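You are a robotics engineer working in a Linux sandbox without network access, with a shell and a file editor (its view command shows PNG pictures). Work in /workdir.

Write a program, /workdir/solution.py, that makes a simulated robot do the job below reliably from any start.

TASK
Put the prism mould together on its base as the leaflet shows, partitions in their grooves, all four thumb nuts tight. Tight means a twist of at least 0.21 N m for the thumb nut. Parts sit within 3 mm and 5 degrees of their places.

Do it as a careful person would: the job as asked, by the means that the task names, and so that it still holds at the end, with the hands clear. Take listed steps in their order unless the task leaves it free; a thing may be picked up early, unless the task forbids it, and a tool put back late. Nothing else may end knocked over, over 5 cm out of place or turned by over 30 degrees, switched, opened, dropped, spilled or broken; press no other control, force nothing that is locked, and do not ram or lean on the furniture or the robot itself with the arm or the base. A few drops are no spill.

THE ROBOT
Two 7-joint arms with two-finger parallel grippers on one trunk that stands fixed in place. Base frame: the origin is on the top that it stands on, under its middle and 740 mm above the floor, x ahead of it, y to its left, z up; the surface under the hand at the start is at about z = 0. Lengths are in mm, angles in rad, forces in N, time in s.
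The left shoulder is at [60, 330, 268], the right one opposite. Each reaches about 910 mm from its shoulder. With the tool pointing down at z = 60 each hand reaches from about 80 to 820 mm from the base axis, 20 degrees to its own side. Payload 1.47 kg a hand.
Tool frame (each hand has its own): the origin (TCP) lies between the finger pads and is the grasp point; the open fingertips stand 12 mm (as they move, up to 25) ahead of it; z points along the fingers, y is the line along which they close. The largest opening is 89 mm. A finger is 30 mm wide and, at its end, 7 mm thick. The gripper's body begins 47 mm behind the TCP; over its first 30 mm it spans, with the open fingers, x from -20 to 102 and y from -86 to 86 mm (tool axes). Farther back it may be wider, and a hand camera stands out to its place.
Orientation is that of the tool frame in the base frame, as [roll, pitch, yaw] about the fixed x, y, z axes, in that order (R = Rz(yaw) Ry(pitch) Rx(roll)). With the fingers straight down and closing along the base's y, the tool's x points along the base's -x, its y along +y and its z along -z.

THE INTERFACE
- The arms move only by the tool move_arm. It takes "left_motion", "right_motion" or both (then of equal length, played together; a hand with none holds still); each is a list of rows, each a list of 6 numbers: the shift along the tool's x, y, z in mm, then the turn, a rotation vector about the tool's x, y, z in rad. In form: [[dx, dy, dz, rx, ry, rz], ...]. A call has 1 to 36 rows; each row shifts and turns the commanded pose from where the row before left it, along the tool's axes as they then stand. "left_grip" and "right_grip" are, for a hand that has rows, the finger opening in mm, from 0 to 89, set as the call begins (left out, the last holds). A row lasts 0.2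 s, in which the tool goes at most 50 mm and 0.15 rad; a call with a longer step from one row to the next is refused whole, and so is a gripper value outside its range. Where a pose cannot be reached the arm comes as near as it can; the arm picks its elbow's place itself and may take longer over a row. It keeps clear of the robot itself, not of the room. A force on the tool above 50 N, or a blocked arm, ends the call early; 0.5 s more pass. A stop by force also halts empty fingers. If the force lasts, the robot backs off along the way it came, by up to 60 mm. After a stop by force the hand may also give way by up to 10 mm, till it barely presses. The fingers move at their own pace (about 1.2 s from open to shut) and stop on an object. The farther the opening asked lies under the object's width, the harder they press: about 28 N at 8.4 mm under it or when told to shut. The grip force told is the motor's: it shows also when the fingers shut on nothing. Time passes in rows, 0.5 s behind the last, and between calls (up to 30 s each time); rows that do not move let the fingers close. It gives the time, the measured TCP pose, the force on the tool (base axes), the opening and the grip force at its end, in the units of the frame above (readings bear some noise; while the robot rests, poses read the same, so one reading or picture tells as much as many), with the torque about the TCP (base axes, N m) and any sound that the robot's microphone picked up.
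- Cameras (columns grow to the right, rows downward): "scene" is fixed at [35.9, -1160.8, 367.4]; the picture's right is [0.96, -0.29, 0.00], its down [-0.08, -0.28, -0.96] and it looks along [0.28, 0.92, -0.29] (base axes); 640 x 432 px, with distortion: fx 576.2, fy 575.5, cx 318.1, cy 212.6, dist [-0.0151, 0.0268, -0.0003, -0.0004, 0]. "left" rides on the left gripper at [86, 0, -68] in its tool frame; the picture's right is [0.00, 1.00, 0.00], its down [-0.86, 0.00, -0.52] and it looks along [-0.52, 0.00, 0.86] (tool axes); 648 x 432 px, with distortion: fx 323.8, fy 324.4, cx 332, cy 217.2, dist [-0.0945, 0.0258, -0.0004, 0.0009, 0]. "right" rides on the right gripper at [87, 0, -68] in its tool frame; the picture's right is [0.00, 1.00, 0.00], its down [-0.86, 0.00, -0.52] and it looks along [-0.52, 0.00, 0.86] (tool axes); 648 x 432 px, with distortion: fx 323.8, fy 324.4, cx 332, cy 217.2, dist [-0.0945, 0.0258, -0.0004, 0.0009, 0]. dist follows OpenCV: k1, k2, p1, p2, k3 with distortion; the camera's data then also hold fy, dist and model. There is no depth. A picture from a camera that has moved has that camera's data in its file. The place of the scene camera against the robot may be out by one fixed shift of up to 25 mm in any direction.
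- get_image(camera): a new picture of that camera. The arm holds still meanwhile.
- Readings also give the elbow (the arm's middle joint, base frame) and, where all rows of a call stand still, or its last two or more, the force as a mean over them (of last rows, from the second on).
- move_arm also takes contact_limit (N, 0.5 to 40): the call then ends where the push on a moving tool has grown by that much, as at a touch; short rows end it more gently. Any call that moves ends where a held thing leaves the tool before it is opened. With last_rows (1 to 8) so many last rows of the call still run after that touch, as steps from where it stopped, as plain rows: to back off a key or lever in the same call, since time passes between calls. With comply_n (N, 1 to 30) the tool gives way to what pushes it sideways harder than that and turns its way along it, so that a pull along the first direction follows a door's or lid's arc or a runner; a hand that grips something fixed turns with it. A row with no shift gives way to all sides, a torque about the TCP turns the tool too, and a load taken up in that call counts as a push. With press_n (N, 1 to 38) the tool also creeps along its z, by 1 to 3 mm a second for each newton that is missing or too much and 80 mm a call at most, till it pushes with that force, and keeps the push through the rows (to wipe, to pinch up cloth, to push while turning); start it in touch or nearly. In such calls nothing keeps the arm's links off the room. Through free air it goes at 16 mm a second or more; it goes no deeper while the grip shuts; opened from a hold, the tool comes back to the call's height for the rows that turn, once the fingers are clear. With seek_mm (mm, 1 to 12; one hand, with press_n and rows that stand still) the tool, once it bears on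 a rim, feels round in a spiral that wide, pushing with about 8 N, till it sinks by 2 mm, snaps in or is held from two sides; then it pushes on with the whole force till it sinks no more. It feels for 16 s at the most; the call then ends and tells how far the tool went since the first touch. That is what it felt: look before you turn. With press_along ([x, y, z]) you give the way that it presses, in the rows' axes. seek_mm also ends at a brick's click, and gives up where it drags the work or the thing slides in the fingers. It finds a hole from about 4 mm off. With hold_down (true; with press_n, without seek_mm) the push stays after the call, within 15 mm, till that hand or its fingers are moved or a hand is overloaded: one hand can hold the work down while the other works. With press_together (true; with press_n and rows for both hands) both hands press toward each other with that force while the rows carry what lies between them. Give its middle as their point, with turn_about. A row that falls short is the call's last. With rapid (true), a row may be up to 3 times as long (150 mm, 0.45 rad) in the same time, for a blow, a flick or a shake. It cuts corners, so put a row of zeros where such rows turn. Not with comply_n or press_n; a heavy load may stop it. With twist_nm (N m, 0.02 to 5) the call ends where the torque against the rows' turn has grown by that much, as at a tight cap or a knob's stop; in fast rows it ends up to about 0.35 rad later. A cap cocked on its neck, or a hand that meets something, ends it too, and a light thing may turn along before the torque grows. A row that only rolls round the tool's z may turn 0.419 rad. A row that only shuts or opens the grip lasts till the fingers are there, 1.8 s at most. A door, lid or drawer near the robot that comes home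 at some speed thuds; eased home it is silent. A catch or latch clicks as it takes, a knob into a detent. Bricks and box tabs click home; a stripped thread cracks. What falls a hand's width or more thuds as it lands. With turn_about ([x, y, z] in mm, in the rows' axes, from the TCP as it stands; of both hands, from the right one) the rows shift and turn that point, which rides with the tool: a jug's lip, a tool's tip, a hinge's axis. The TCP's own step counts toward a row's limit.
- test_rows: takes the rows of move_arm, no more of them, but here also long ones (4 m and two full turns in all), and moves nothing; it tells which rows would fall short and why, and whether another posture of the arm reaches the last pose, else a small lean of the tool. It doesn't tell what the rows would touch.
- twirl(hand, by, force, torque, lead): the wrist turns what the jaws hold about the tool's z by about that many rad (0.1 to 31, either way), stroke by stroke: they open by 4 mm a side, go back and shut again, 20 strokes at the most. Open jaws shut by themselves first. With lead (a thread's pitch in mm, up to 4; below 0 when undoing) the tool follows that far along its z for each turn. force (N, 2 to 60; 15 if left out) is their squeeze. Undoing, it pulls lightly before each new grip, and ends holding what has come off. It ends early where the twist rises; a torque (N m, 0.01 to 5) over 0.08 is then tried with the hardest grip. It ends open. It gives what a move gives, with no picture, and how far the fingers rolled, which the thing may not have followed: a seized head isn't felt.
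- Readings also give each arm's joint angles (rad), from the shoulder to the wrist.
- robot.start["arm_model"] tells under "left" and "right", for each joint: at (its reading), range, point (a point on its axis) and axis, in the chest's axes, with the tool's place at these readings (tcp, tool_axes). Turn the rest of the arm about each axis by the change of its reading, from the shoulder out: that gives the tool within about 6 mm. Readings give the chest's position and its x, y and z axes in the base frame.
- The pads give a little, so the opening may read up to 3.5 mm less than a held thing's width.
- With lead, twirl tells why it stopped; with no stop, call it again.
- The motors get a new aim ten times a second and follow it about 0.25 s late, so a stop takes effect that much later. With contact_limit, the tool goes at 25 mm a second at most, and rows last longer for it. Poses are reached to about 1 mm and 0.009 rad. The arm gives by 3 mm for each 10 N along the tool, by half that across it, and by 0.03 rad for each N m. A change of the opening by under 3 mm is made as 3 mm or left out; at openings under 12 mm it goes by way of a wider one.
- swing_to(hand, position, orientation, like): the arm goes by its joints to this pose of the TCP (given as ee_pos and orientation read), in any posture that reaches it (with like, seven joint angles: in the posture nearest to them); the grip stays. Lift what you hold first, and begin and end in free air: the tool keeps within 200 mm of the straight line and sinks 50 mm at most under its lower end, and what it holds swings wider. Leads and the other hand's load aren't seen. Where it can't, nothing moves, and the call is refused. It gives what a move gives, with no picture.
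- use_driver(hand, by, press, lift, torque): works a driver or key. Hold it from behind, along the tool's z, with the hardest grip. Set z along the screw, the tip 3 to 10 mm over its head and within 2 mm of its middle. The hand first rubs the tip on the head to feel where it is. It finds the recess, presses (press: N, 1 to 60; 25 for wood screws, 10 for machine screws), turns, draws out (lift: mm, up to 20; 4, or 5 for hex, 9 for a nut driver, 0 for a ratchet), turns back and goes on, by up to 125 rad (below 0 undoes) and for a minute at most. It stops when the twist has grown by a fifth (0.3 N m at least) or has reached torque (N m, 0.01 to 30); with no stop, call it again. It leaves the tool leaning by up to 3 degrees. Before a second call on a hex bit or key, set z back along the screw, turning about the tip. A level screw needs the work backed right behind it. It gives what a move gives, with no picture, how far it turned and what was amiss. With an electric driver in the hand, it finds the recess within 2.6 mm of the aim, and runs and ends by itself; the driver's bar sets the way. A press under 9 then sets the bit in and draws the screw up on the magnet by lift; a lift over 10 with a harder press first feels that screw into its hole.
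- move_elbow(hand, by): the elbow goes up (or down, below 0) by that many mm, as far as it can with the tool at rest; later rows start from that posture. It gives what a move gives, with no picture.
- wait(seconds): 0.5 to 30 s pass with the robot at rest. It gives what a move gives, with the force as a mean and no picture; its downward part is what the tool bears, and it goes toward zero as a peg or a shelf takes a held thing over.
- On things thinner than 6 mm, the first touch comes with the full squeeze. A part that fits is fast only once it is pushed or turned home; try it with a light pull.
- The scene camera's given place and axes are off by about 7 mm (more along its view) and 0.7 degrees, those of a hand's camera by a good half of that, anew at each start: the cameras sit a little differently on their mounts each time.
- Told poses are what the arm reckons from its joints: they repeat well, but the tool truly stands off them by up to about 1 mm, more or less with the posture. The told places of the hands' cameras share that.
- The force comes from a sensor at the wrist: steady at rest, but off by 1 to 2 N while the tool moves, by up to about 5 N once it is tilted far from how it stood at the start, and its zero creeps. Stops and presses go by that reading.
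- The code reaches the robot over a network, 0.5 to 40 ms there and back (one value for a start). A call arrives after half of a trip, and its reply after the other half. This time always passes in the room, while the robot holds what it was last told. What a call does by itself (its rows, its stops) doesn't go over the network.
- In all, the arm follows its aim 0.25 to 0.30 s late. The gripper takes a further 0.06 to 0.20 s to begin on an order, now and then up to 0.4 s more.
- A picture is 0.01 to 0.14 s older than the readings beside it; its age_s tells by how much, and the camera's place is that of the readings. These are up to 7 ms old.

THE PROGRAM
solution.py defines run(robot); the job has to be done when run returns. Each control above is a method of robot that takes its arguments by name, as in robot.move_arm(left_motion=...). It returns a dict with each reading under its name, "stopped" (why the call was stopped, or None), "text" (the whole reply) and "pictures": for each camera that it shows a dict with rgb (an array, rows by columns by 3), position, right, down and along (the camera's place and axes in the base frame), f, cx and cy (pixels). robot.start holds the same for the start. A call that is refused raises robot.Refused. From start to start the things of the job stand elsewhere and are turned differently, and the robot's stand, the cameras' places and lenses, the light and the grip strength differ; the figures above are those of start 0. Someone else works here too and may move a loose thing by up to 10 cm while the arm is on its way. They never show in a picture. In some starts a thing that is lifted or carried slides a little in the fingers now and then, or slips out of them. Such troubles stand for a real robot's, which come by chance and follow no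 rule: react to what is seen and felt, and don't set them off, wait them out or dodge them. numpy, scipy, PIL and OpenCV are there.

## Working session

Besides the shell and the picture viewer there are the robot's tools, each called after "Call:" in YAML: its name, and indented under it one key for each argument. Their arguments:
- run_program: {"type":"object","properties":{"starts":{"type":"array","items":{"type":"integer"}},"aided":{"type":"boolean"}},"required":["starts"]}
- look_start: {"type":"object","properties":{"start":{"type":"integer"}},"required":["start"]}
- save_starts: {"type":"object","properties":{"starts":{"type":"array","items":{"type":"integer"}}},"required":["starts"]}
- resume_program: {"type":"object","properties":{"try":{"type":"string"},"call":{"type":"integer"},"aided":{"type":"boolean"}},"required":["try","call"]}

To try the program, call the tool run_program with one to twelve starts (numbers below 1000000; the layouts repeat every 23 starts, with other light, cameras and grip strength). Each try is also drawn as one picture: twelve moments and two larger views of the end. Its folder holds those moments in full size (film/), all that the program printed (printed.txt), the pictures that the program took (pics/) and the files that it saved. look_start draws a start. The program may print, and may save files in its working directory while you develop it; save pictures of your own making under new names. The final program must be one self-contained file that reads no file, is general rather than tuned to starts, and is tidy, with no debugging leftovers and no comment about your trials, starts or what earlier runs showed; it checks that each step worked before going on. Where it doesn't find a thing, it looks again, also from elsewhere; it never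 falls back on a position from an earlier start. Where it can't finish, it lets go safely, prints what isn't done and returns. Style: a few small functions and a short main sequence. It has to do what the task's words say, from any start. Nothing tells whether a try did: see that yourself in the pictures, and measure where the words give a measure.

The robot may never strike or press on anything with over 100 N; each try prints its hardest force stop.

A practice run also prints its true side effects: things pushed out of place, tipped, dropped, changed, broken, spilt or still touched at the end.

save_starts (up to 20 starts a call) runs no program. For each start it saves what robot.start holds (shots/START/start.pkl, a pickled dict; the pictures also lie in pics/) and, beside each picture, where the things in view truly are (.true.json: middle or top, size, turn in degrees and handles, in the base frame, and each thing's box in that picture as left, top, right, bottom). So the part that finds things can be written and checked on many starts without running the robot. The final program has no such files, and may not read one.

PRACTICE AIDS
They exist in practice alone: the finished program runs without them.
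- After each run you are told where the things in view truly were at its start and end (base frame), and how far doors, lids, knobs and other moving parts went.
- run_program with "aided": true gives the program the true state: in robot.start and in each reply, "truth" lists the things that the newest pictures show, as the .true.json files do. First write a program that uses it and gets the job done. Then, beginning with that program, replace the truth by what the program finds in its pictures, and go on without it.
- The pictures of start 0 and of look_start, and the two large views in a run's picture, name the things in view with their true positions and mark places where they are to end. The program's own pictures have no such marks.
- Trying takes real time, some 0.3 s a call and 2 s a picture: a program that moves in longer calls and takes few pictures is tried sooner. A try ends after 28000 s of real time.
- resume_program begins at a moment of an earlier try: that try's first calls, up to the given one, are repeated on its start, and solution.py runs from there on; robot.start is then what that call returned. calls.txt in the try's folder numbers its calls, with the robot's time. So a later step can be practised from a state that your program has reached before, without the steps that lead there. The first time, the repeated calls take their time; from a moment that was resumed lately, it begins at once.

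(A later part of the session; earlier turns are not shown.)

```bash
cd /workdir && ls && wc -l src/*.py && cat src/c_vision.py
```

```text
build.py
crop.py
dev
mont.py
o1.txt
o2.txt
old
pics
runs
shots
show.py
solution.py
src
start0
t1.py
t2.py
t3.py
t4.py
t5.py
t6.py
t7.py
t8.py
t9.py
tab.py
v
  116 src/a_geometry.py
  112 src/b_shapes.py
  221 src/c_vision.py
   79 src/d_arm.py
  297 src/e_hand.py
  374 src/f_job.py
 1199 total


# ---------------------------------------------------------------- seeing

def pixels(image, uv):
    uv = uv.astype(np.float32)
    return cv2.remap(image, uv[..., 0], uv[..., 1], cv2.INTER_LINEAR)


class View:
    """A picture of a hand's camera. `lens.error` corrects the camera's told place."""

    def __init__(self, picture, lens, fingers):
        self.data, self.lens, self.fingers = picture, lens, fingers
        axes = np.array([picture['right'], picture['down'], picture['along']]).T
        self.told = pose(picture['position'], Rotation.from_matrix(axes).as_rotvec())
        self.image = cv2.GaussianBlur(picture['rgb'].astype(np.float32), (0, 0), 0.6)
        self.grain = np.median(norm(self.image[2:] - self.image[:-2], axis=2)) / 2

    @property
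    def camera(self):
        return self.told @ self.lens.error

    def project(self, points):
        """The pixels of points given in the base frame; far off the picture for those out of view."""
        p = apply(inv(self.camera), points)
        k1, k2, p1, p2, k3 = self.data['dist']
        x, y = np.clip(np.moveaxis(p[..., :2] / np.maximum(p[..., 2:], 1e-3), -1, 0), -1.6, 1.6)
        r = x * x + y * y
        bend = 1 + r * (k1 + r * (k2 + r * k3))
        return np.stack([self.data['f'] * (x * bend + 2 * p1 * x * y + p2 * (r + 2 * x * x)) + self.data['cx'],
                         self.data['fy'] * (y * bend + 2 * p2 * x * y + p1 * (r + 2 * y * y)) + self.data['cy']], -1)

    def edges(self, thing, world):
        """The edge points of a thing (its own frame) that this view should show."""
        eye = self.camera[:3, 3]
        e = thing.shape.edges(apply(inv(thing.pose), eye), thing.upright)
        uv = self.project(apply(thing.pose, e[:, :3]))
        e = e[((uv > 5) & (uv < np.array(self.image.shape[1::-1]) - 6)).all(1)]
        for other in [self.fingers, thing] + [t for t in world if t is not thing]:
            p = apply(inv(other.pose) @ thing.pose, e[:, :3])
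            rays = apply(inv(other.pose), eye) - p
            e = e[~other.shape.crossed(p + 0.4 * rays / norm(rays, axis=1)[:, None], rays)]
        return e

    def trace(self, points, directions, reach):
        """Looks across each expected edge for the real one: the normals, offsets (px) and weights."""
        uv = self.project(points)
        along = self.project(points + 0.1 * directions) - uv
        along /= norm(along, axis=1)[:, None] + 1e-12
        normal = along[:, ::-1] * (1, -1)
        offsets = np.arange(-reach - 1, reach + 1.1, 0.5)
        line = uv[:, None] + offsets[:, None] * normal[:, None]
        profile = sum(pixels(self.image, line + k * along[:, None]) for k in (-1, 0, 1)) / 3
        slope = norm(profile[:, 2:] - profile[:, :-2], axis=2)
        before, peak, after = slope[:, :-2], slope[:, 1:-1], slope[:, 2:]
        strength = np.clip(peak - 2 * self.grain - 1, 0, None) * (peak > before) * (peak >= after)
        merit = strength / (strength + 15) * np.exp(-0.5 * (offsets[2:-2] / reach) ** 2)
        best = np.arange(len(uv)), merit.argmax(1)
        bend = np.minimum(before - 2 * peak + after, -1e-6)[best]
        offset = offsets[2:-2][best[1]] + np.clip(0.25 * (before - after)[best] / bend, -0.3, 0.3)
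        return normal, offset, strength[best] / (strength[best] + 8)

    def colour(self, name, known):
        """How much each pixel looks like a material (0 to 1), and which pixels no known thing explains."""
        image = cv2.GaussianBlur(self.image, (0, 0), 0.7) + 8
        blue = np.log(image[..., 2] / image[..., 0])
        light = np.log(image[..., :2].mean(2))
        free = np.ones(blue.shape, np.float32)
        for thing in [self.fingers] + list(known):
            for solid in thing.shape.solids:
                points = apply(thing.pose, np.vstack(list(solid.edges(1e4 * X, 15)))[:, :3])
                uv = self.project(points[apply(inv(self.camera), points)[:, 2] > 20])
                if len(uv):
                    cv2.fillConvexPoly(free, cv2.convexHull(uv.round().astype(np.int32)), 0)
        blue, light = blue - self.lens.table[0], light - self.lens.table[1]
        cue = {'paper': (blue - 0.04) / 0.08, 'steel': (blue - 0.08) / 0.16, 'yellow': (-blue - 0.15) / 0.25,
               'brass': np.maximum((-blue - 0.12) / 0.2, (light - 0.3) / 0.2),
               'dark': (-light - 0.25) / 0.25,
               'black': (-light - 0.55) / 0.35}[name]
        return cue.clip(0, 1) * free, free


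class Lens:
    """What is learnt about a hand's camera: the error of its mount, and how it shows the table's colour."""

    def __init__(self):
        self.error, self.table = np.eye(4), None

    def learn_table(self, views):
        image = np.vstack([cv2.blur(v.image, (7, 7))[:260:4, ::4].reshape(-1, 3) for v in views]) + 8
        blue, light = np.log(image[:, 2] / image[:, 0]), np.log(image[:, :2].mean(1))
        warm = blue < np.percentile(blue, 25) + 0.06
        self.table = np.median(blue[warm]), np.median(light[warm])


STANDING = (6, 6, 0.4, 0.002, 0.002, 0.08)


def fit(things, views, world, spread=STANDING, frame=None, reach=6, lens=None):
    """Moves the things as one until their edges lie on those in the views; gives the share of edges that do.

    `spread` is how far they may be off (shift, turn) in `frame`. With `lens`, its error is fitted too.
    """
    if frame is None:
        frame = things[0].pose if things[0].upright else pose(things[0].place)
    spread = np.r_[spread, [4] * 3, [0.012] * 3] if lens else np.array(spread, float)
    total, share = np.zeros(len(spread)), 0.0
    schedule = [r for r in (reach, reach, 0.7 * reach, 0.5 * reach, 0.3 * reach) if r > 2.5] + [2.5, 2, 1.5, 1.5]
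    for count, reach in enumerate(schedule):
        if count in (0, len(schedule) - 3):
            marks = [(view, thing, view.edges(thing, world)) for view in views for thing in things]
            marks = [mark for mark in marks if len(mark[2])]
            if sum(len(mark[2]) for mark in marks) < 12:
                return 0.0
        rows, offsets, weights = [], [], []
        for view, thing, edges in marks:
            points = apply(thing.pose, edges[:, :3])
            normal, offset, weight = view.trace(points, edges[:, 3:] @ thing.pose[:3, :3].T, reach)
            uv = view.project(points)
            gain = np.stack([((view.project(points + 0.01 * d) - uv) * normal).sum(1) / 0.01 for d in (X, Y, Z)], 1)
            columns = []
            for sign, F in ((1, frame), (-1, view.camera))[:len(spread) // 6]:
                g = sign * gain @ F[:3, :3]
                columns += [g, np.cross(apply(inv(F), points), g)]
            rows.append(np.hstack(columns) * spread), offsets.append(offset), weights.append(weight)
        J, offset, weight = np.vstack(rows), np.concatenate(offsets), np.concatenate(weights)
        change = np.zeros(len(spread))
        for _ in range(5):
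            w = weight / (1 + ((offset - J @ change) / (0.3 * reach)) ** 2)
            change = np.linalg.solve((J.T * w) @ J + np.eye(len(spread)), (J.T * w) @ offset - total)
        share = np.mean((np.abs(offset - J @ change) < 1) * np.minimum(1, 3 * weight))
        total, change = total + change, change * spread
        for thing in things:
            thing.pose = frame @ pose(change[:3], change[3:6]) @ inv(frame) @ thing.pose
        if lens:
            lens.error = lens.error @ pose(change[6:9], change[9:])
    return share


def pattern(shape, stance, cell):
    """Points (x, y, z, weight) on a shape's top, weighted up, and just around it, weighted down."""
    lo, hi = apply(stance, shape.cloud).min(0) - 33, apply(stance, shape.cloud).max(0) + 33
    x, y = (a.ravel() for a in np.meshgrid(np.arange(lo[0], hi[0], cell / 2), np.arange(lo[1], hi[1], cell / 2)))
    if shape is LEAFLET:
        points = np.c_[x, y, np.round(y / 50) * 50 * np.sqrt(3) + 5]
        level = (np.abs(y - np.round(y / 50) * 50) < 5) & (y > -10) & (y < 125)
        inside = level & (np.abs(x) < 205) & (y > 0)
        around = (level & (np.abs(x) > 215)) | ((y < -5) & (y > -24))
    else:
        z = 1.55 * stance[2, 3] or (FLOOR if shape is BASE else shape.height)
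        points = np.c_[x, y, z + 0 * x]
        gap = shape.distance(apply(inv(stance), points - 0.3 * Z))
        inside, around = gap < 0, (gap > 0.5 * cell) & (gap < 3 * cell)
        if shape is SLEEVE:
            around = (gap > 8) & (gap < 16)
    return np.vstack([np.c_[points[m], np.full(m.sum(), sign / m.sum())] for m, sign in ((inside, 1), (around, -1))])


def candidates(shape, stance, views, known, middle, radius, count):
    """The likeliest poses of a shape that rests within a radius of a place, by its colour, with their scores."""
    cell = {BASE: 4, LEAFLET: 8}.get(shape, 2)
    template = pattern(shape, stance, cell)
    half = int(norm(template[:, :2], axis=1).max() / cell) + 2
    axis = np.arange(-radius // cell - half, radius // cell + half + 1) * cell
    grid = np.stack(np.meshgrid(middle[0] + axis, middle[1] + axis, middle[2:]), -1)[:, :, 0]
    colours = [np.dstack(view.colour(shape.colour, known)) for view in views]
    maps = {}
    for z in np.unique(template[:, 2]):
        seen = sum(pixels(colour, view.project(grid + z * Z)) for view, colour in zip(views, colours))
        maps[z] = seen[..., 0] / np.maximum(seen[..., 1], 1)
    yaws = np.arange(0, (1 + (shape is LEAFLET)) * np.pi, 1.7 / half)
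    best, best_yaw = np.full(grid.shape[:2], -1.0), np.zeros(grid.shape[:2])
    for yaw in yaws[:1] if shape in (SLEEVE, NUT) and not stance[2, 3] else yaws:
        score = 0
        for z, image in maps.items():
            level = template[template[:, 2] == z]
            kernel = np.zeros((2 * half + 1,) * 2, np.float32)
            index = np.round(apply(pose(turn=yaw * Z), level[:, :3])[:, 1::-1] / cell).astype(int) + half
            np.add.at(kernel, tuple(index.T), level[:, 3])
            score = score + cv2.filter2D(image, -1, kernel, borderType=cv2.BORDER_CONSTANT)
        best_yaw[score > best], best = yaw, np.maximum(best, score)
    best[norm((grid - middle)[..., :2], axis=-1) > radius] = -1
    found = []
    while len(found) < count and best.max() > 0.25:
        peak = np.unravel_index(best.argmax(), best.shape)
        found.append((best[peak], pose(grid[peak], best_yaw[peak] * Z) @ stance))
        best[shape.bounds.distance(apply(inv(found[-1][1]), grid)) < 7] = -1
    return found


def confirm(thing, views, world):
    """Fits a thing to views from afar, and tells whether they show it: the more over 0.6, the surer."""
    reach = max(3.0, 1500 / norm(views[0].camera[:3, 3] - thing.place)) * (1 + 2 * (thing.shape is LEAFLET))
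    share = fit([thing], views, world, reach=reach)
    count = sum(len(view.edges(thing, world)) for view in views)
    return share * count / (count + 25)


def detect(shape, views, world, middle, radius, count):
    """Up to `count` things of a shape that stand or lie near a place and that the known things don't explain."""
    found = []
    for stance in [pose()] + LYING.get(shape, []):
        for _, T in candidates(shape, stance, views, world, middle, radius, count + 6):
            guesses = [T]
            if shape in (SLEEVE, NUT):
                guesses += [moved(T, 4.5 * way) for way in (X, Y, -X, -Y)]
            elif shape is PLATE and not stance[2, 3]:
                guesses += [T @ pose(turn=np.pi * Z)]
            found += [(confirm(thing, views, world), thing) for thing in (Thing(shape, guess) for guess in guesses)]
    things = []
    for sureness, thing in sorted(found, key=lambda f: -f[0]):
        if sureness > 0.6 and len(things) < count and all(overlap(thing, other) < 2 for other in world + things):
            things.append(thing)
    return things


def overlap(a, b):
    """How deep two things would lie in each other."""
    points = np.vstack([a.shape.cloud, 0.7 * a.shape.cloud + 0.15 * a.shape.height * Z])
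    return -b.shape.distance(apply(inv(b.pose) @ a.pose, points)).min()
```

```bash
cd /workdir && cat src/a_geometry.py src/b_shapes.py src/d_arm.py
```

```text
"""Puts the prism mould together: end plates, partitions, hopper, sleeves and thumb nuts."""
import collections
import functools
import itertools

import cv2
import numpy as np
from scipy.sparse.csgraph import shortest_path
from scipy.spatial import cKDTree
from scipy.spatial.transform import Rotation

# ---------------------------------------------------------------- geometry (mm, rad)

inv, norm = np.linalg.inv, np.linalg.norm
X, Y, Z = np.eye(3)


def pose(place=(0, 0, 0), turn=(0, 0, 0)):
    """The 4 x 4 pose at a place, turned by a rotation vector."""
    T = np.eye(4)
    T[:3, :3] = Rotation.from_rotvec(turn).as_matrix()
    T[:3, 3] = place
    return T


def apply(T, points):
    return points @ T[:3, :3].T + T[:3, 3]


def turn_of(T):
    return Rotation.from_matrix(T[:3, :3]).as_rotvec()


def wrapped(angle):
    return (angle + np.pi) % (2 * np.pi) - np.pi


def steps(a, b, spacing):
    """Points from a to b, both included, at most `spacing` apart."""
    return np.linspace(a, b, int(np.ceil(norm(np.subtract(b, a)) / spacing)) + 1)


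class Box:
    def __init__(self, xs, ys, zs):
        self.lo, self.hi = np.sort([xs, ys, zs]).T.astype(float)

    def distance(self, points):
        d = np.maximum(self.lo - points, points - self.hi)
        return norm(np.maximum(d, 0), axis=-1) + np.minimum(d.max(-1), 0)

    def crossed(self, points, rays):
        """Which of the stretches from the points along the rays pass through the solid."""
        rays = np.where(np.abs(rays) < 1e-9, 1e-9, rays)
        a, b = (self.lo - points) / rays, (self.hi - points) / rays
        return np.minimum(a, b).max(1).clip(0) < np.maximum(a, b).min(1).clip(None, 1)

    def edges(self, eye, spacing):
        """Points on the edges, each with the edge's direction."""
        for k, (i, j) in enumerate(((1, 2), (0, 2), (0, 1))):
            for a, b in itertools.product((self.lo, self.hi), repeat=2):
                n = max(1, round((self.hi[k] - self.lo[k]) / spacing))
                p = np.zeros((n, 3))
                p[:, k] = self.lo[k] + (self.hi[k] - self.lo[k]) * (np.arange(n) + 0.5) / n
                p[:, i], p[:, j] = a[i], b[j]
                yield np.c_[p, np.tile(np.eye(3)[k], (n, 1))]


class Board:
    """A thin board that leans back, with the middle of its lower edge near the origin."""

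    def __init__(self, width, height, slope):
        self.box, self.stance = Box((-width / 2, width / 2), (0, height), (-3, 0)), pose(5 * Z, slope * X)
        self.face = apply(self.stance, np.mgrid[-width / 2:width / 2:30j, 0:height:22j, :1].reshape(3, -1).T)
        self.lo, self.hi = self.face.min(0) - 3, self.face.max(0) + 3

    def distance(self, points):
        return self.box.distance(apply(inv(self.stance), points))

    def crossed(self, points, rays):
        return self.box.crossed(apply(inv(self.stance), points), rays @ self.stance[:3, :3])

    def edges(self, eye, spacing):
        for e in self.box.edges(eye, 2 * spacing):
            yield np.c_[apply(self.stance, e[:, :3]), e[:, 3:] @ self.stance[:3, :3].T]


class Tube:
    """An upright cylinder with a bore."""

    def __init__(self, x, y, radius, zs, bore=0.0):
        self.middle, self.radius, self.bore = np.array([x, y, 0.0]), radius, bore
        self.lo, self.hi = np.array([x - radius, y - radius, zs[0]]), np.array([x + radius, y + radius, zs[1]])

    def distance(self, points):
        r, z = norm((points - self.middle)[..., :2], axis=-1), points[..., 2]
        d = np.stack([np.maximum(r - self.radius, self.bore - r), np.maximum(self.lo[2] - z, z - self.hi[2])], -1)
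        return norm(np.maximum(d, 0), axis=-1) + np.minimum(d.max(-1), 0)

    def crossed(self, points, rays):
        rays = np.where(np.abs(rays) < 1e-9, 1e-9, rays)
        a, b = (self.lo[2] - points[:, 2]) / rays[:, 2], (self.hi[2] - points[:, 2]) / rays[:, 2]
        first, last = np.minimum(a, b).clip(0), np.maximum(a, b).clip(None, 1)
        p, d = (points - self.middle)[:, :2], rays[:, :2]
        nearest = np.clip(-(p * d).sum(1) / (d * d).sum(1), first, last)
        off = [norm(p + t[:, None] * d, axis=1) for t in (nearest, first, last)]
        return (first < last) & (off[0] < self.radius) & (np.maximum(off[1], off[2]) > self.bore + 0.05)

    def edges(self, eye, spacing):
        for r, z in itertools.product({self.radius, self.bore} - {0}, (self.lo[2], self.hi[2])):
            a = np.linspace(0, 2 * np.pi, max(12, int(9 * r / spacing)), endpoint=False)
            yield np.c_[self.middle[:2] + r * np.c_[np.cos(a), np.sin(a)], z + 0 * a, -np.sin(a), np.cos(a), 0 * a]
        x, y, _ = eye - self.middle
        if np.hypot(x, y) > 2 * self.radius:
            z = steps(self.lo[2] + 1.5, self.hi[2] - 1.5, spacing)[:, None]
            for a in np.arctan2(y, x) + np.array([-1, 1]) * np.arccos(self.radius / np.hypot(x, y)):
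                yield np.c_[self.middle + self.radius * np.array([np.cos(a), np.sin(a), 0]) + z * Z, 0 * z + Z]


def downward(heading, lean=0.0, place=(0, 0, 0)):
    """A tool pose with the fingers down and the camera looking along `heading`; `lean` raises the camera."""
    return pose(place, heading * Z) @ pose(turn=lean * Y) @ pose(turn=np.pi * Y)


def moved(T, shift):
    return pose(shift) @ T


def between(A, B, count):
    """`count` poses on the straight way from A to B, with B but without A."""
    turn = turn_of(inv(A) @ B)
    return [moved(A, s * (B - A)[:3, 3]) @ pose(turn=s * turn) for s in np.arange(1, count + 1) / count]


# ---------------------------------------------------------------- the parts

class Shape:
    """A kind of thing, made of solids. Its origin is the middle of its underside."""

    def __init__(self, name, solids, colour=None, tops_only=True):
        self.name, self.solids, self.colour, self.tops_only = name, solids, colour, tops_only
        lo, hi = np.min([s.lo for s in solids], 0), np.max([s.hi for s in solids], 0)
        self.bounds, self.height = Box(*np.c_[lo, hi]), hi[2]
        self.cloud = np.vstack([e[:, :3] for s in solids for e in s.edges(1e4 * X, 8)])

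    def distance(self, points):
        return np.min([s.distance(points) for s in self.solids], 0)

    def crossed(self, points, rays):
        hit = self.bounds.crossed(points, rays)
        if hit.any():
            hit[hit] = np.any([s.crossed(points[hit], rays[hit]) for s in self.solids], 0)
        return hit

    def edges(self, eye, upright):
        """The edge points that show well in a picture, without the seams between solids."""
        found = []
        for solid in self.solids:
            e = np.vstack(list(solid.edges(eye, 2.5)))
            if self.tops_only and upright:
                e = e[(e[:, 2] > solid.hi[2] - 0.01) | ((e[:, 5] > 0.5) & (solid.hi[2] - solid.lo[2] > 50))]
            for other in self.solids:
                if other is not solid:
                    e = e[other.distance(e[:, :3]) > 0.5]
            found.append(e)
        return np.vstack(found)


class Thing:
    def __init__(self, shape, T):
        self.shape, self.pose = shape, T

    @property
    def place(self):
        return self.pose[:3, 3]

    @property
    def upright(self):
        return self.pose[2, 2] > 0.8


FLOOR, STUD_TOP = 15, 102
STUDS = [(96, 86), (-96, 86), (-96, -86), (96, -86)]
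GROOVES = (-75, -25, 25, 75)
RIBS = np.reshape([-88] + [x + side for x in GROOVES for side in (-5.5, 5.5)] + [88], (-1, 2))

BASE = Shape('base', [Box((-117.8, 117.8), (-105.8, 105.8), (3, FLOOR))]
             + [Tube(x, y, 4, (FLOOR, STUD_TOP - 0.6)) for x, y in STUDS], 'dark', tops_only=False)
PLATE = Shape('end plate', [Box((-88, 88), (-5.9, 2), (0, 40))] + [Box(xs, (2, 5.9), (0, 40)) for xs in RIBS]
              + [Tube(x, 0, 8.8, zs, bore) for x in (-96, 96) for zs, bore in (((0, 39), 4.5), ((39, 40), 5.5))],
              'steel')
PARTITION = Shape('partition', [Box((-82.9, 82.9), (-4.9, 4.9), (0, 40))], 'steel')
HOPPER = Shape('hopper', [Box((x - 3, x + 3), (-80, 80), (0, 25)) for x in GROOVES]
               + [Box((-78, 78), (80 * s, 85 * s), (0, 25)) for s in (-1, 1)]
               + [Box((-86, 86), (80 * s, 92 * s), (0, 6)) for s in (-1, 1)]
               + [Tube(x, y, 10.9, (0, 6), 4.6) for x, y in STUDS], 'yellow')
SLEEVE = Shape('sleeve', [Tube(0, 0, 8.9, (0, 26), 4.4)], 'black', tops_only=False)
NUT = Shape('thumb nut', [Tube(0, 0, 13.7, (0, 16), 4.2)], 'brass', tops_only=False)
LEAFLET = Shape('leaflet', [Board(420, 300, np.pi / 3)], 'paper', tops_only=False)
LEAFLET.cloud = LEAFLET.solids[0].face
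COLUMN = Shape('column', [Tube(0, 0, 64, (0, 14)), Tube(0, 0, 52, (14, 320))])
CAMERA = np.array([87, 0, -68])

# How a part rests on a level surface when it has fallen over.
LYING = {PLATE: [pose((0, 20 * s, 8.8), s * np.pi / 2 * X) for s in (1, -1)],
         PARTITION: [pose((0, 20, 4.9), np.pi / 2 * X)],
         SLEEVE: [pose((13, 0, 8.9), -np.pi / 2 * Y)],
         NUT: [pose((8, 0, 13.7), -np.pi / 2 * Y)]}


def fingertip(opening):
    """How far the fingertips stand ahead of the TCP; their links swing forward as they close."""
    return np.sqrt(55 ** 2 - (opening / 2 - 9) ** 2) - 30.5


def fingers(opening):
    tip, half, solids = fingertip(opening), opening / 2, []
    for s in (-1, 1):
        solids += [Box((-15, 15), (s * half, s * (half + 7)), (tip - 17, tip)),
                   Box((-15, 15), (s * half, s * (half + 13)), (tip - 50, tip - 17)),
                   Box((-16, 16), (s * (half + 2), s * (half + 26)), (tip - 62, tip - 42)),
                   Box((-20, 20), (s * (half + 5), s * (half + 45)), (tip - 95, tip - 57))]
    return Shape('fingers', solids)


@functools.cache
def gripper(opening):
    return Shape('gripper', fingers(opening).solids + [
        Box((-43, 43), (-60, 60), (-160, -65)), Box((60, 108), (-26, 26), (-110, -51)), Box((30, 95), (-15, 15), (-160, -80))])


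# ---------------------------------------------------------------- the arm's kinematics

def segment_distance(points, a, b):
    along = np.clip(((points - a) * (b - a)).sum(-1) / ((b - a) ** 2).sum(-1), 0, 1)
    return norm(points - a - along[..., None] * (b - a), axis=-1)


class Arm:
    """The joints of one arm; every method takes many postures (rows of joint angles) at once."""

    def __init__(self, start, side):
        model, chest = start['arm_model'][side], np.eye(4)
        chest[:3, :3], chest[:3, 3] = np.transpose(start['chest axes']), start['chest position']
        self.zero, (self.low, self.high) = np.array(model['at']), np.transpose(model['range'])
        self.points = apply(chest, np.array(model['point']))
        self.axes = np.array(model['axis']) @ chest[:3, :3].T
        self.axes /= norm(self.axes, axis=1)[:, None]
        self.tool = chest @ pose(model['tcp'], Rotation.from_matrix(np.transpose(model['tool_axes'])).as_rotvec())
        self.shoulder, self.foot = self.points[1], self.points[1] * (1, 1, 0)

    def forward(self, q):
        """The tool's poses, and a point on each joint's axis with that axis."""
        T, points, axes = np.tile(np.eye(4), (len(q), 1, 1)), [], []
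        for point, axis, angle in zip(self.points, self.axes, (q - self.zero).T):
            points.append(T[:, :3, :3] @ point + T[:, :3, 3]), axes.append(T[:, :3, :3] @ axis)
            joint = np.tile(np.eye(4), (len(q), 1, 1))
            joint[:, :3, :3] = Rotation.from_rotvec(angle[:, None] * axis).as_matrix()
            joint[:, :3, 3] = point - joint[:, :3, :3] @ point
            T = T @ joint
        return T @ self.tool, np.stack(points, 1), np.stack(axes, 1)

    def solve(self, q, goals, rounds):
        """Brings the tool to the goals by the least joint motion, as the robot does; tells where that worked."""
        for _ in range(rounds):
            T, points, axes = self.forward(q)
            J = np.concatenate([np.cross(axes, T[:, None, :3, 3] - points) / 300, axes], 2)
            turn = Rotation.from_matrix(goals[:, :3, :3] @ T[:, :3, :3].transpose(0, 2, 1)).as_rotvec()
            error = np.c_[(goals - T)[:, :3, 3] / 300, turn]
            change = (J @ np.linalg.solve(J.transpose(0, 2, 1) @ J + 1e-4 * np.eye(6), error[..., None]))[..., 0]
            q = q + change / np.maximum(1, 2 * np.abs(change).max(1))[:, None]
        return q, norm(error, axis=1) < 0.004

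    def postures(self, goals, seeds):
        """Many postures with the elbow up for each goal: the postures, and the goal that each belongs to."""
        which = np.repeat(np.arange(len(goals)), seeds)
        q = np.random.default_rng(len(which)).uniform(self.low, self.high, (len(which), 7))
        q[:, 1], q[:, 3] = 0.4 * q[:, 1], 1.2 + 0.5 * q[:, 3]
        q, reached = self.solve(q, np.array(goals)[which], 24)
        middle = (self.low + self.high) / 2
        q = wrapped(q - middle) + middle
        good = reached & (self.slack(q) > 0.05) & (self.forward(q)[1][:, 3, 2] > self.shoulder[2] + 40)
        return q[good], which[good]

    def slack(self, q):
        return np.minimum(q - self.low, self.high - q).min(1)

    def clearance(self, q, opening, load, tall):
        """How far the arm keeps from its own links, the trunk's post and the tall things' points."""
        T, points, axes = self.forward(q)
        balls = [(0, 0, z, 49) for z in (-250, -210, -170)] + [(92, 0, -75, 25), (-45, 0, -115, 16)]
        for s in (-1, 1):
            balls += [(0, 15 * s, -125, 53), (0, 15 * s, -85, 53), (0, s * opening / 2, 5, 24),
                      (0, s * (opening / 2 + 20), -45, 24)]
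        balls = np.array(balls + [(*p, 10) for p in load])
        forearm = np.stack([points[:, 3] + s * (points[:, 5] - points[:, 3]) for s in (1, 0.8, 0.55, 0.3, 0)], 1)
        centres = np.concatenate([balls[:, :3] @ T[:, :3, :3].transpose(0, 2, 1) + T[:, None, :3, 3], forearm], 1)
        radii = np.r_[balls[:, 3], 50, 60, 60, 70, 80]
        side, upper, neck = axes[:, 1:2], axes[:, 2:3], 0.45 * self.foot + 0.55 * self.shoulder
        links = [(self.foot, neck, 61), (neck, self.shoulder - 11 * side, 58),
                 (self.shoulder - 11 * side, self.shoulder + 57 * side, 58),
                 (self.shoulder + 57 * side, self.shoulder + 29 * side + 150 * upper, 50)]
        gaps = [(segment_distance(centres, a, b) - radii - r)[:, :-4].min(1) for a, b, r in links]
        gaps.append((norm(centres[..., :2], axis=-1) - radii - 65).min(1))
        if len(tall):
            arm = [0, 1, 2, -5, -4, -3, -2, -1]
            gaps.append((cKDTree(tall).query(centres[:, arm], distance_upper_bound=200)[0] - radii[arm] - 10).min(1))
        return np.min(gaps, 0)
```

```bash
cd /workdir && cat src/e_hand.py
```

```text
# ---------------------------------------------------------------- moving a hand

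class Trouble(Exception):
    """A step didn't work."""


STILL = [0.0] * 6
TRAVEL_HEIGHT = 210


def cheapest(options):
    return sorted(options, key=lambda option: option[0])


def back(T, distance):
    """A tool pose drawn back along the fingers."""
    return T @ pose(-distance * Z)


class Hand:
    """One arm with its gripper and camera. `world` lists the things known, `state` holds the newest readings."""

    def __init__(self, robot, side, state, world):
        self.robot, self.side, self.state, self.world = robot, side, state, world
        self.arm, self.lens = Arm(robot.start, side), Lens()
        self.held, self.hold, self.way_to_rest = None, None, []

    def read(self, name):
        return np.array(self.state[f'{self.side}_{name}'], float)

    @property
    def tool(self):
        return pose(self.read('ee_pos'), Rotation.from_euler('xyz', self.read('orientation')).as_rotvec())

    @property
    def opening(self):
        return float(self.read('gripper_width'))

    def call(self, control, **arguments):
        reply = getattr(self.robot, control)(**arguments)
        self.state.update(reply)
        if self.held:
            self.held.pose = self.tool @ self.hold
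            if 'left the tool' in (reply['stopped'] or '') or self.opening < 5:
                lost, self.held = self.held, None
                raise Trouble(f'the {lost.shape.name} slipped out of the fingers')
        return reply

    def play(self, rows, grip=None, **options):
        if grip is not None:
            options[f'{self.side}_grip'] = float(grip)
        return self.call('move_arm', **{f'{self.side}_motion': np.array(rows, float).tolist()}, **options)

    def rows(self, goals, step=35, turn=0.13):
        rows, here = [], self.tool
        for goal in goals:
            count = int(max(norm((goal - here)[:3, 3]) / step, norm(turn_of(inv(here) @ goal)) / turn)) + 1
            for there in between(here, goal, count):
                rows.append(np.r_[(inv(here) @ there)[:3, 3], turn_of(inv(here) @ there)])
                here = there
        return rows

    def move(self, *goals, grip=None):
        """Goes straight through the goals, in free air."""
        rows = self.rows(goals) + [STILL]
        for first in range(0, len(rows), 36):
            reply = self.play(rows[first:first + 36], grip)
            if reply['stopped']:
                break
        if reply['stopped'] or norm((self.tool - goals[-1])[:3, 3]) > 6:
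            raise Trouble(f"the {self.side} hand didn't get there ({reply['stopped']})")

    def settle(self, goal):
        """Goes to a pose exactly. The arm ignores very small changes, so each correction is made by a detour."""
        for _ in range(5):
            self.move(moved(goal, 3 * Z) @ pose(turn=0.04 * Z), goal)
            off = inv(goal) @ self.tool
            if norm(off[:2, 3]) < 0.55 and abs(turn_of(off)[2]) < 0.0035:
                return

    def feel(self, goal, limit):
        """Goes slowly toward the goal; tells whether a touch ended the way."""
        return bool(self.play(self.rows([goal], 5)[:36], contact_limit=limit)['stopped'])

    def lower(self, height, limit):
        """Feels straight down to a height."""
        return self.feel(moved(self.tool, (height - self.tool[2, 3]) * Z), limit)

    def wiggle(self, radius):
        """Goes once round a small level circle and back to its middle."""
        angles = np.linspace(0, 2.5 * np.pi, 16)
        ring = [moved(self.tool, radius * np.array([np.cos(a), np.sin(a), 0])) for a in angles]
        self.play(self.rows(ring + [self.tool]) + [STILL])

    def bears(self):
        """The weight that the wrist carries."""
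        return -self.read('wrist_force')[2]

    def grip(self, opening):
        self.play([STILL], np.clip(opening, 0, 89))

    def reach_round(self, thing, T):
        """Brings the open fingers to a pose round a thing."""
        self.move(back(T, 32))
        if self.feel(T, 6) and norm((self.tool - T)[:3, 3]) > 3:
            raise Trouble(f'the fingers met something on the way to the {thing.shape.name}')

    def clasp(self, thing, grasp):
        self.reach_round(thing, thing.pose @ grasp.pose)
        self.grip(0)
        note('gripped', self.opening, self.read('grip_force'), self.read('wrist_force'), self.tool, thing.pose @ grasp.pose)
        if abs(self.opening - grasp.width + 1) > 3:
            raise Trouble(f'the fingers missed the {thing.shape.name}')
        self.held, self.hold = thing, inv(grasp.pose)
        self.hold[(0, 2), 3] += (inv(self.tool) @ thing.pose @ grasp.pose)[(0, 2), 3]

    def let_go(self, margin):
        self.held = None
        self.grip(self.opening + margin)

    def set_down(self):
        """Takes the held part to where it can rest on the table, and leaves it there."""
        way = self.way_to_rest
        nearest = np.argmin([norm((T - self.tool)[:3, 3]) + 100 * norm(turn_of(inv(T) @ self.tool)) for T in way[:-1]])
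        self.move(*way[nearest:-1], moved(way[-1], 20 * Z))
        self.lower(way[-1][2, 3] - 6, 6)
        self.let_go(14)
        self.move(back(self.tool, 40), moved(back(self.tool, 40), 40 * Z))

    def look(self):
        picture = self.robot.get_image(camera=self.side)['pictures'][self.side]
        return View(picture, self.lens, Thing(fingers(self.opening), self.tool))

    def room(self, poses, opening, load=None, without=None):
        """The least gap that the gripper, and a load (shape, pose in the hand), leave to the table and things."""
        cloud, least = np.vstack([apply(t.pose, t.shape.cloud) for t in self.world if t is not without]), 60.0
        bodies = [(gripper(round(opening)), np.eye(4))] + ([load] if load else [])
        for T, (shape, hold) in itertools.product(poses, bodies):
            near = apply(inv(T @ hold), cloud)
            near = near[shape.bounds.distance(near) < least]
            least = min(least, shape.distance(near).min(initial=60), 6 * apply(T @ hold, shape.cloud)[:, 2].min() + 9)
        return least

    def clearance(self, q, opening, load=None):
        corners = list(itertools.product(*np.c_[load[0].bounds.lo, load[0].bounds.hi])) if load else []
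        tall = [apply(t.pose, t.shape.cloud) for t in self.world if t.shape is LEAFLET]
        return self.arm.clearance(q, opening, apply(load[1], np.array(corners)) if load else [],
                                  np.vstack(tall) if tall else [])

    def plan(self, routes, opening, load=None, seeds=40):
        """Postures from which the arm can follow routes (equally long lists of poses): (cost, route's number, posture)."""
        if not routes:
            return []
        q, which = self.arm.postures([route[-1] for route in routes], seeds)
        dense = np.array([[route[-1]] + [T for a, b in zip(route[::-1], route[-2::-1]) for T in between(a, b, 3)]
                          for route in routes])
        gap, slack = np.full(len(q), 40.0), np.full(len(q), 0.45)
        for goals in dense.transpose(1, 0, 2, 3):
            if len(q):
                q, reached = self.arm.solve(q, goals[which], 4)
                gap, slack = np.minimum(gap, self.clearance(q, opening, load)), np.minimum(slack, self.arm.slack(q))
                good = reached & (gap > 2) & (slack > 0.07)
                q, which, gap, slack = q[good], which[good], gap[good], slack[good]
        if not len(q):
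            return []
        way = np.abs(q - self.read('joint angles')) @ (0.3, 0.2, 0.2, 0.1, 0.4, 0.3, 0.1)
        low_elbow = np.maximum(0, 500 - self.arm.forward(q)[1][:, 3, 2])
        return cheapest(zip(25 / (gap + 5) + 0.25 / slack + way + low_elbow / 80, which, q))

    def clear_swing(self, a, b, floor):
        """Whether the joints can go evenly from one posture to another, with the tool near the straight line."""
        q = steps(a, b + 1e-9, 0.12)
        T = self.arm.forward(q)[0]
        place = T[:, :3, 3]
        return (place[:, 2].min() > max(floor, min(place[0, 2], place[-1, 2]) - 42)
                and segment_distance(place, place[0], place[-1]).max() < 170
                and T[:, 2, 2].max() < 0
                and self.clearance(q, self.opening)[1:].min() > 0
                and self.room(T[1:-1], self.opening) > 18)

    def swing(self, goal, floor=0):
        """Takes the empty hand to a posture: directly, or by way of postures higher up. Tells whether it got there."""
        nodes, blocked = np.array([self.read('joint angles'), goal]), set()
        clear, here = set(), 0
        for _ in range(400):
            length = np.abs(nodes[:, None] - nodes).max(2) + 0.3 * norm(nodes[:, None] - nodes, axis=2) + 0.5
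            for leg in blocked:
                length[leg] = length[leg[::-1]] = 0
            after = shortest_path(length, indices=1, return_predecessors=True)[1]
            way = [here]
            while after[way[-1]] >= 0:
                way.append(after[way[-1]])
            if way[-1] != 1:
                if len(nodes) > 2:
                    return False
                nodes = np.vstack([nodes, self.waypoints(nodes)])
                continue
            for leg in zip(way, way[1:]):
                if leg not in clear and not self.clear_swing(*nodes[list(leg)], floor):
                    blocked.add(leg)
                    break
                clear.add(leg)
            else:
                if not self.swing_directly(nodes[way[1]]):
                    blocked.add((here, way[1]))
                elif way[1] == 1:
                    return True
                else:
                    here = way[1]
        return False

    def waypoints(self, ends):
        """Free postures high above the way between two postures."""
        rng = np.random.default_rng(0)
        q = ends[0] + rng.uniform(-0.15, 1.15, (300, 1)) * (ends[1] - ends[0]) + rng.normal(0, 0.3, (300, 7))
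        goals = self.arm.forward(q)[0]
        goals[:, 2, 3] = np.maximum(goals[:, 2, 3], rng.uniform(260, 420, len(q)))
        for T in goals:
            T[:3, :3] = pose(turn=rng.uniform(0, 1) * np.cross(T[:3, 2], -Z))[:3, :3] @ T[:3, :3]
        q, reached = self.arm.solve(q, goals, 8)
        return q[reached & (self.arm.slack(q) > 0.1) & (self.clearance(q, self.opening) > 25)][:50]

    def swing_directly(self, q):
        T = self.arm.forward(q[None])[0][0]
        try:
            reply = self.call('swing_to', hand=self.side, position=T[:3, 3].tolist(), like=q.tolist(),
                              orientation=Rotation.from_matrix(T[:3, :3]).as_euler('xyz').tolist())
        except self.robot.Refused:
            return False
        if reply['stopped']:
            raise Trouble(f"the {self.side} arm was stopped on its way ({reply['stopped']})")
        return True

    def enter(self, routes, options, floor=0):
        """Swings to the start of the best route that the robot agrees it can follow; gives its number."""
        tried = []
        for _, k, q in options:
            if len(tried) < 6 and all(np.abs(q - old).max() > 0.35 for old in tried):
                tried.append(q)
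                if self.swing(q, floor) and (len(routes[k]) == 1 or self.can_follow(routes[k][1:])):
                    return k
        raise Trouble(f'the {self.side} arm finds no way there')

    def can_follow(self, goals):
        rows = np.array(self.rows(goals, 150, 0.6)[:36]).tolist()
        text = self.robot.test_rows(**{f'{self.side}_motion': rows})['text']
        note('test', text[:300]) if 'fall short' in text else None
        return 'fall short' not in text

    def above(self, T, height=TRAVEL_HEIGHT):
        """A pose raised to a height at least, and kept away from the arm's own column."""
        out = (T[:3, 3] - self.arm.foot) * (1, 1, 0)
        return moved(T, max(0, height - T[2, 3]) * Z + out * max(0, 235 / norm(out) - 1))

    def bearing(self, T):
        """The direction and the distance of a pose from the arm's column, and the heading of the fingers."""
        x, y, _ = T[:3, 3] - self.arm.foot
        return np.array([np.arctan2(y, x), np.hypot(x, y), np.arctan2(T[1, 1], T[0, 1])])

    def arc(self, A, B, roll, lag):
        """Six poses from A round the column to B while the wrist rolls; the first `lag` steps only go in or out."""
        (direction, distance, _), (swing, further, _) = self.bearing(A), self.bearing(B) - self.bearing(A)
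        swing = wrapped(swing)
        tilt, poses = turn_of(inv(A) @ pose(turn=-(swing + roll) * Z) @ B), []
        for k in range(6):
            s, out = max(0, (k - lag) / (5 - lag)), min(1, k / (lag or 5))
            T = pose(turn=s * (swing + roll) * Z) @ A @ pose(turn=s * tilt)
            T[:3, 3] = apply(pose(self.arm.foot, (direction + s * swing) * Z),
                             np.array([distance + out * further, 0, A[2, 3] + s * (B - A)[2, 3]]))
            poses.append(T)
        return poses

    def look_at(self, spot, distance, headings=None, leans=(0.35, 0.0, -0.3), floor=0):
        """Takes a picture of a spot from the handiest side; None where it is out of reach."""
        ray, routes, price = np.array([-0.39, 0, 0.92]), [], []
        headings = np.arange(0, 6.2, np.pi / 4) if headings is None else headings
        for lean, heading in itertools.product(leans, headings):
            T = downward(heading, lean)
            T = moved(T, spot - T[:3, :3] @ (CAMERA + distance * ray))
            if self.room([T], 89) > 30:
                routes.append([T]), price.append(5 * abs(lean - leans[0]))
        try:
            self.enter(routes, cheapest((c + price[k], k, q) for c, k, q in self.plan(routes, 89, seeds=30)), floor)
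        except Trouble:
            return None
        self.play([STILL])
        return self.look()

    def park(self):
        """Lifts the hand and takes it aside, away from the other arm."""
        aside = self.arm.foot + (190, np.sign(self.arm.foot[1]) * 260, 400)
        if norm(self.tool[:3, 3] - aside) > 20:
            self.move(self.above(self.tool, 340))
            routes = [[downward(heading, 0, aside)] for heading in np.arange(0, 6.2, np.pi / 4)]
            self.enter(routes, self.plan(routes, 89, seeds=30), floor=290)
```

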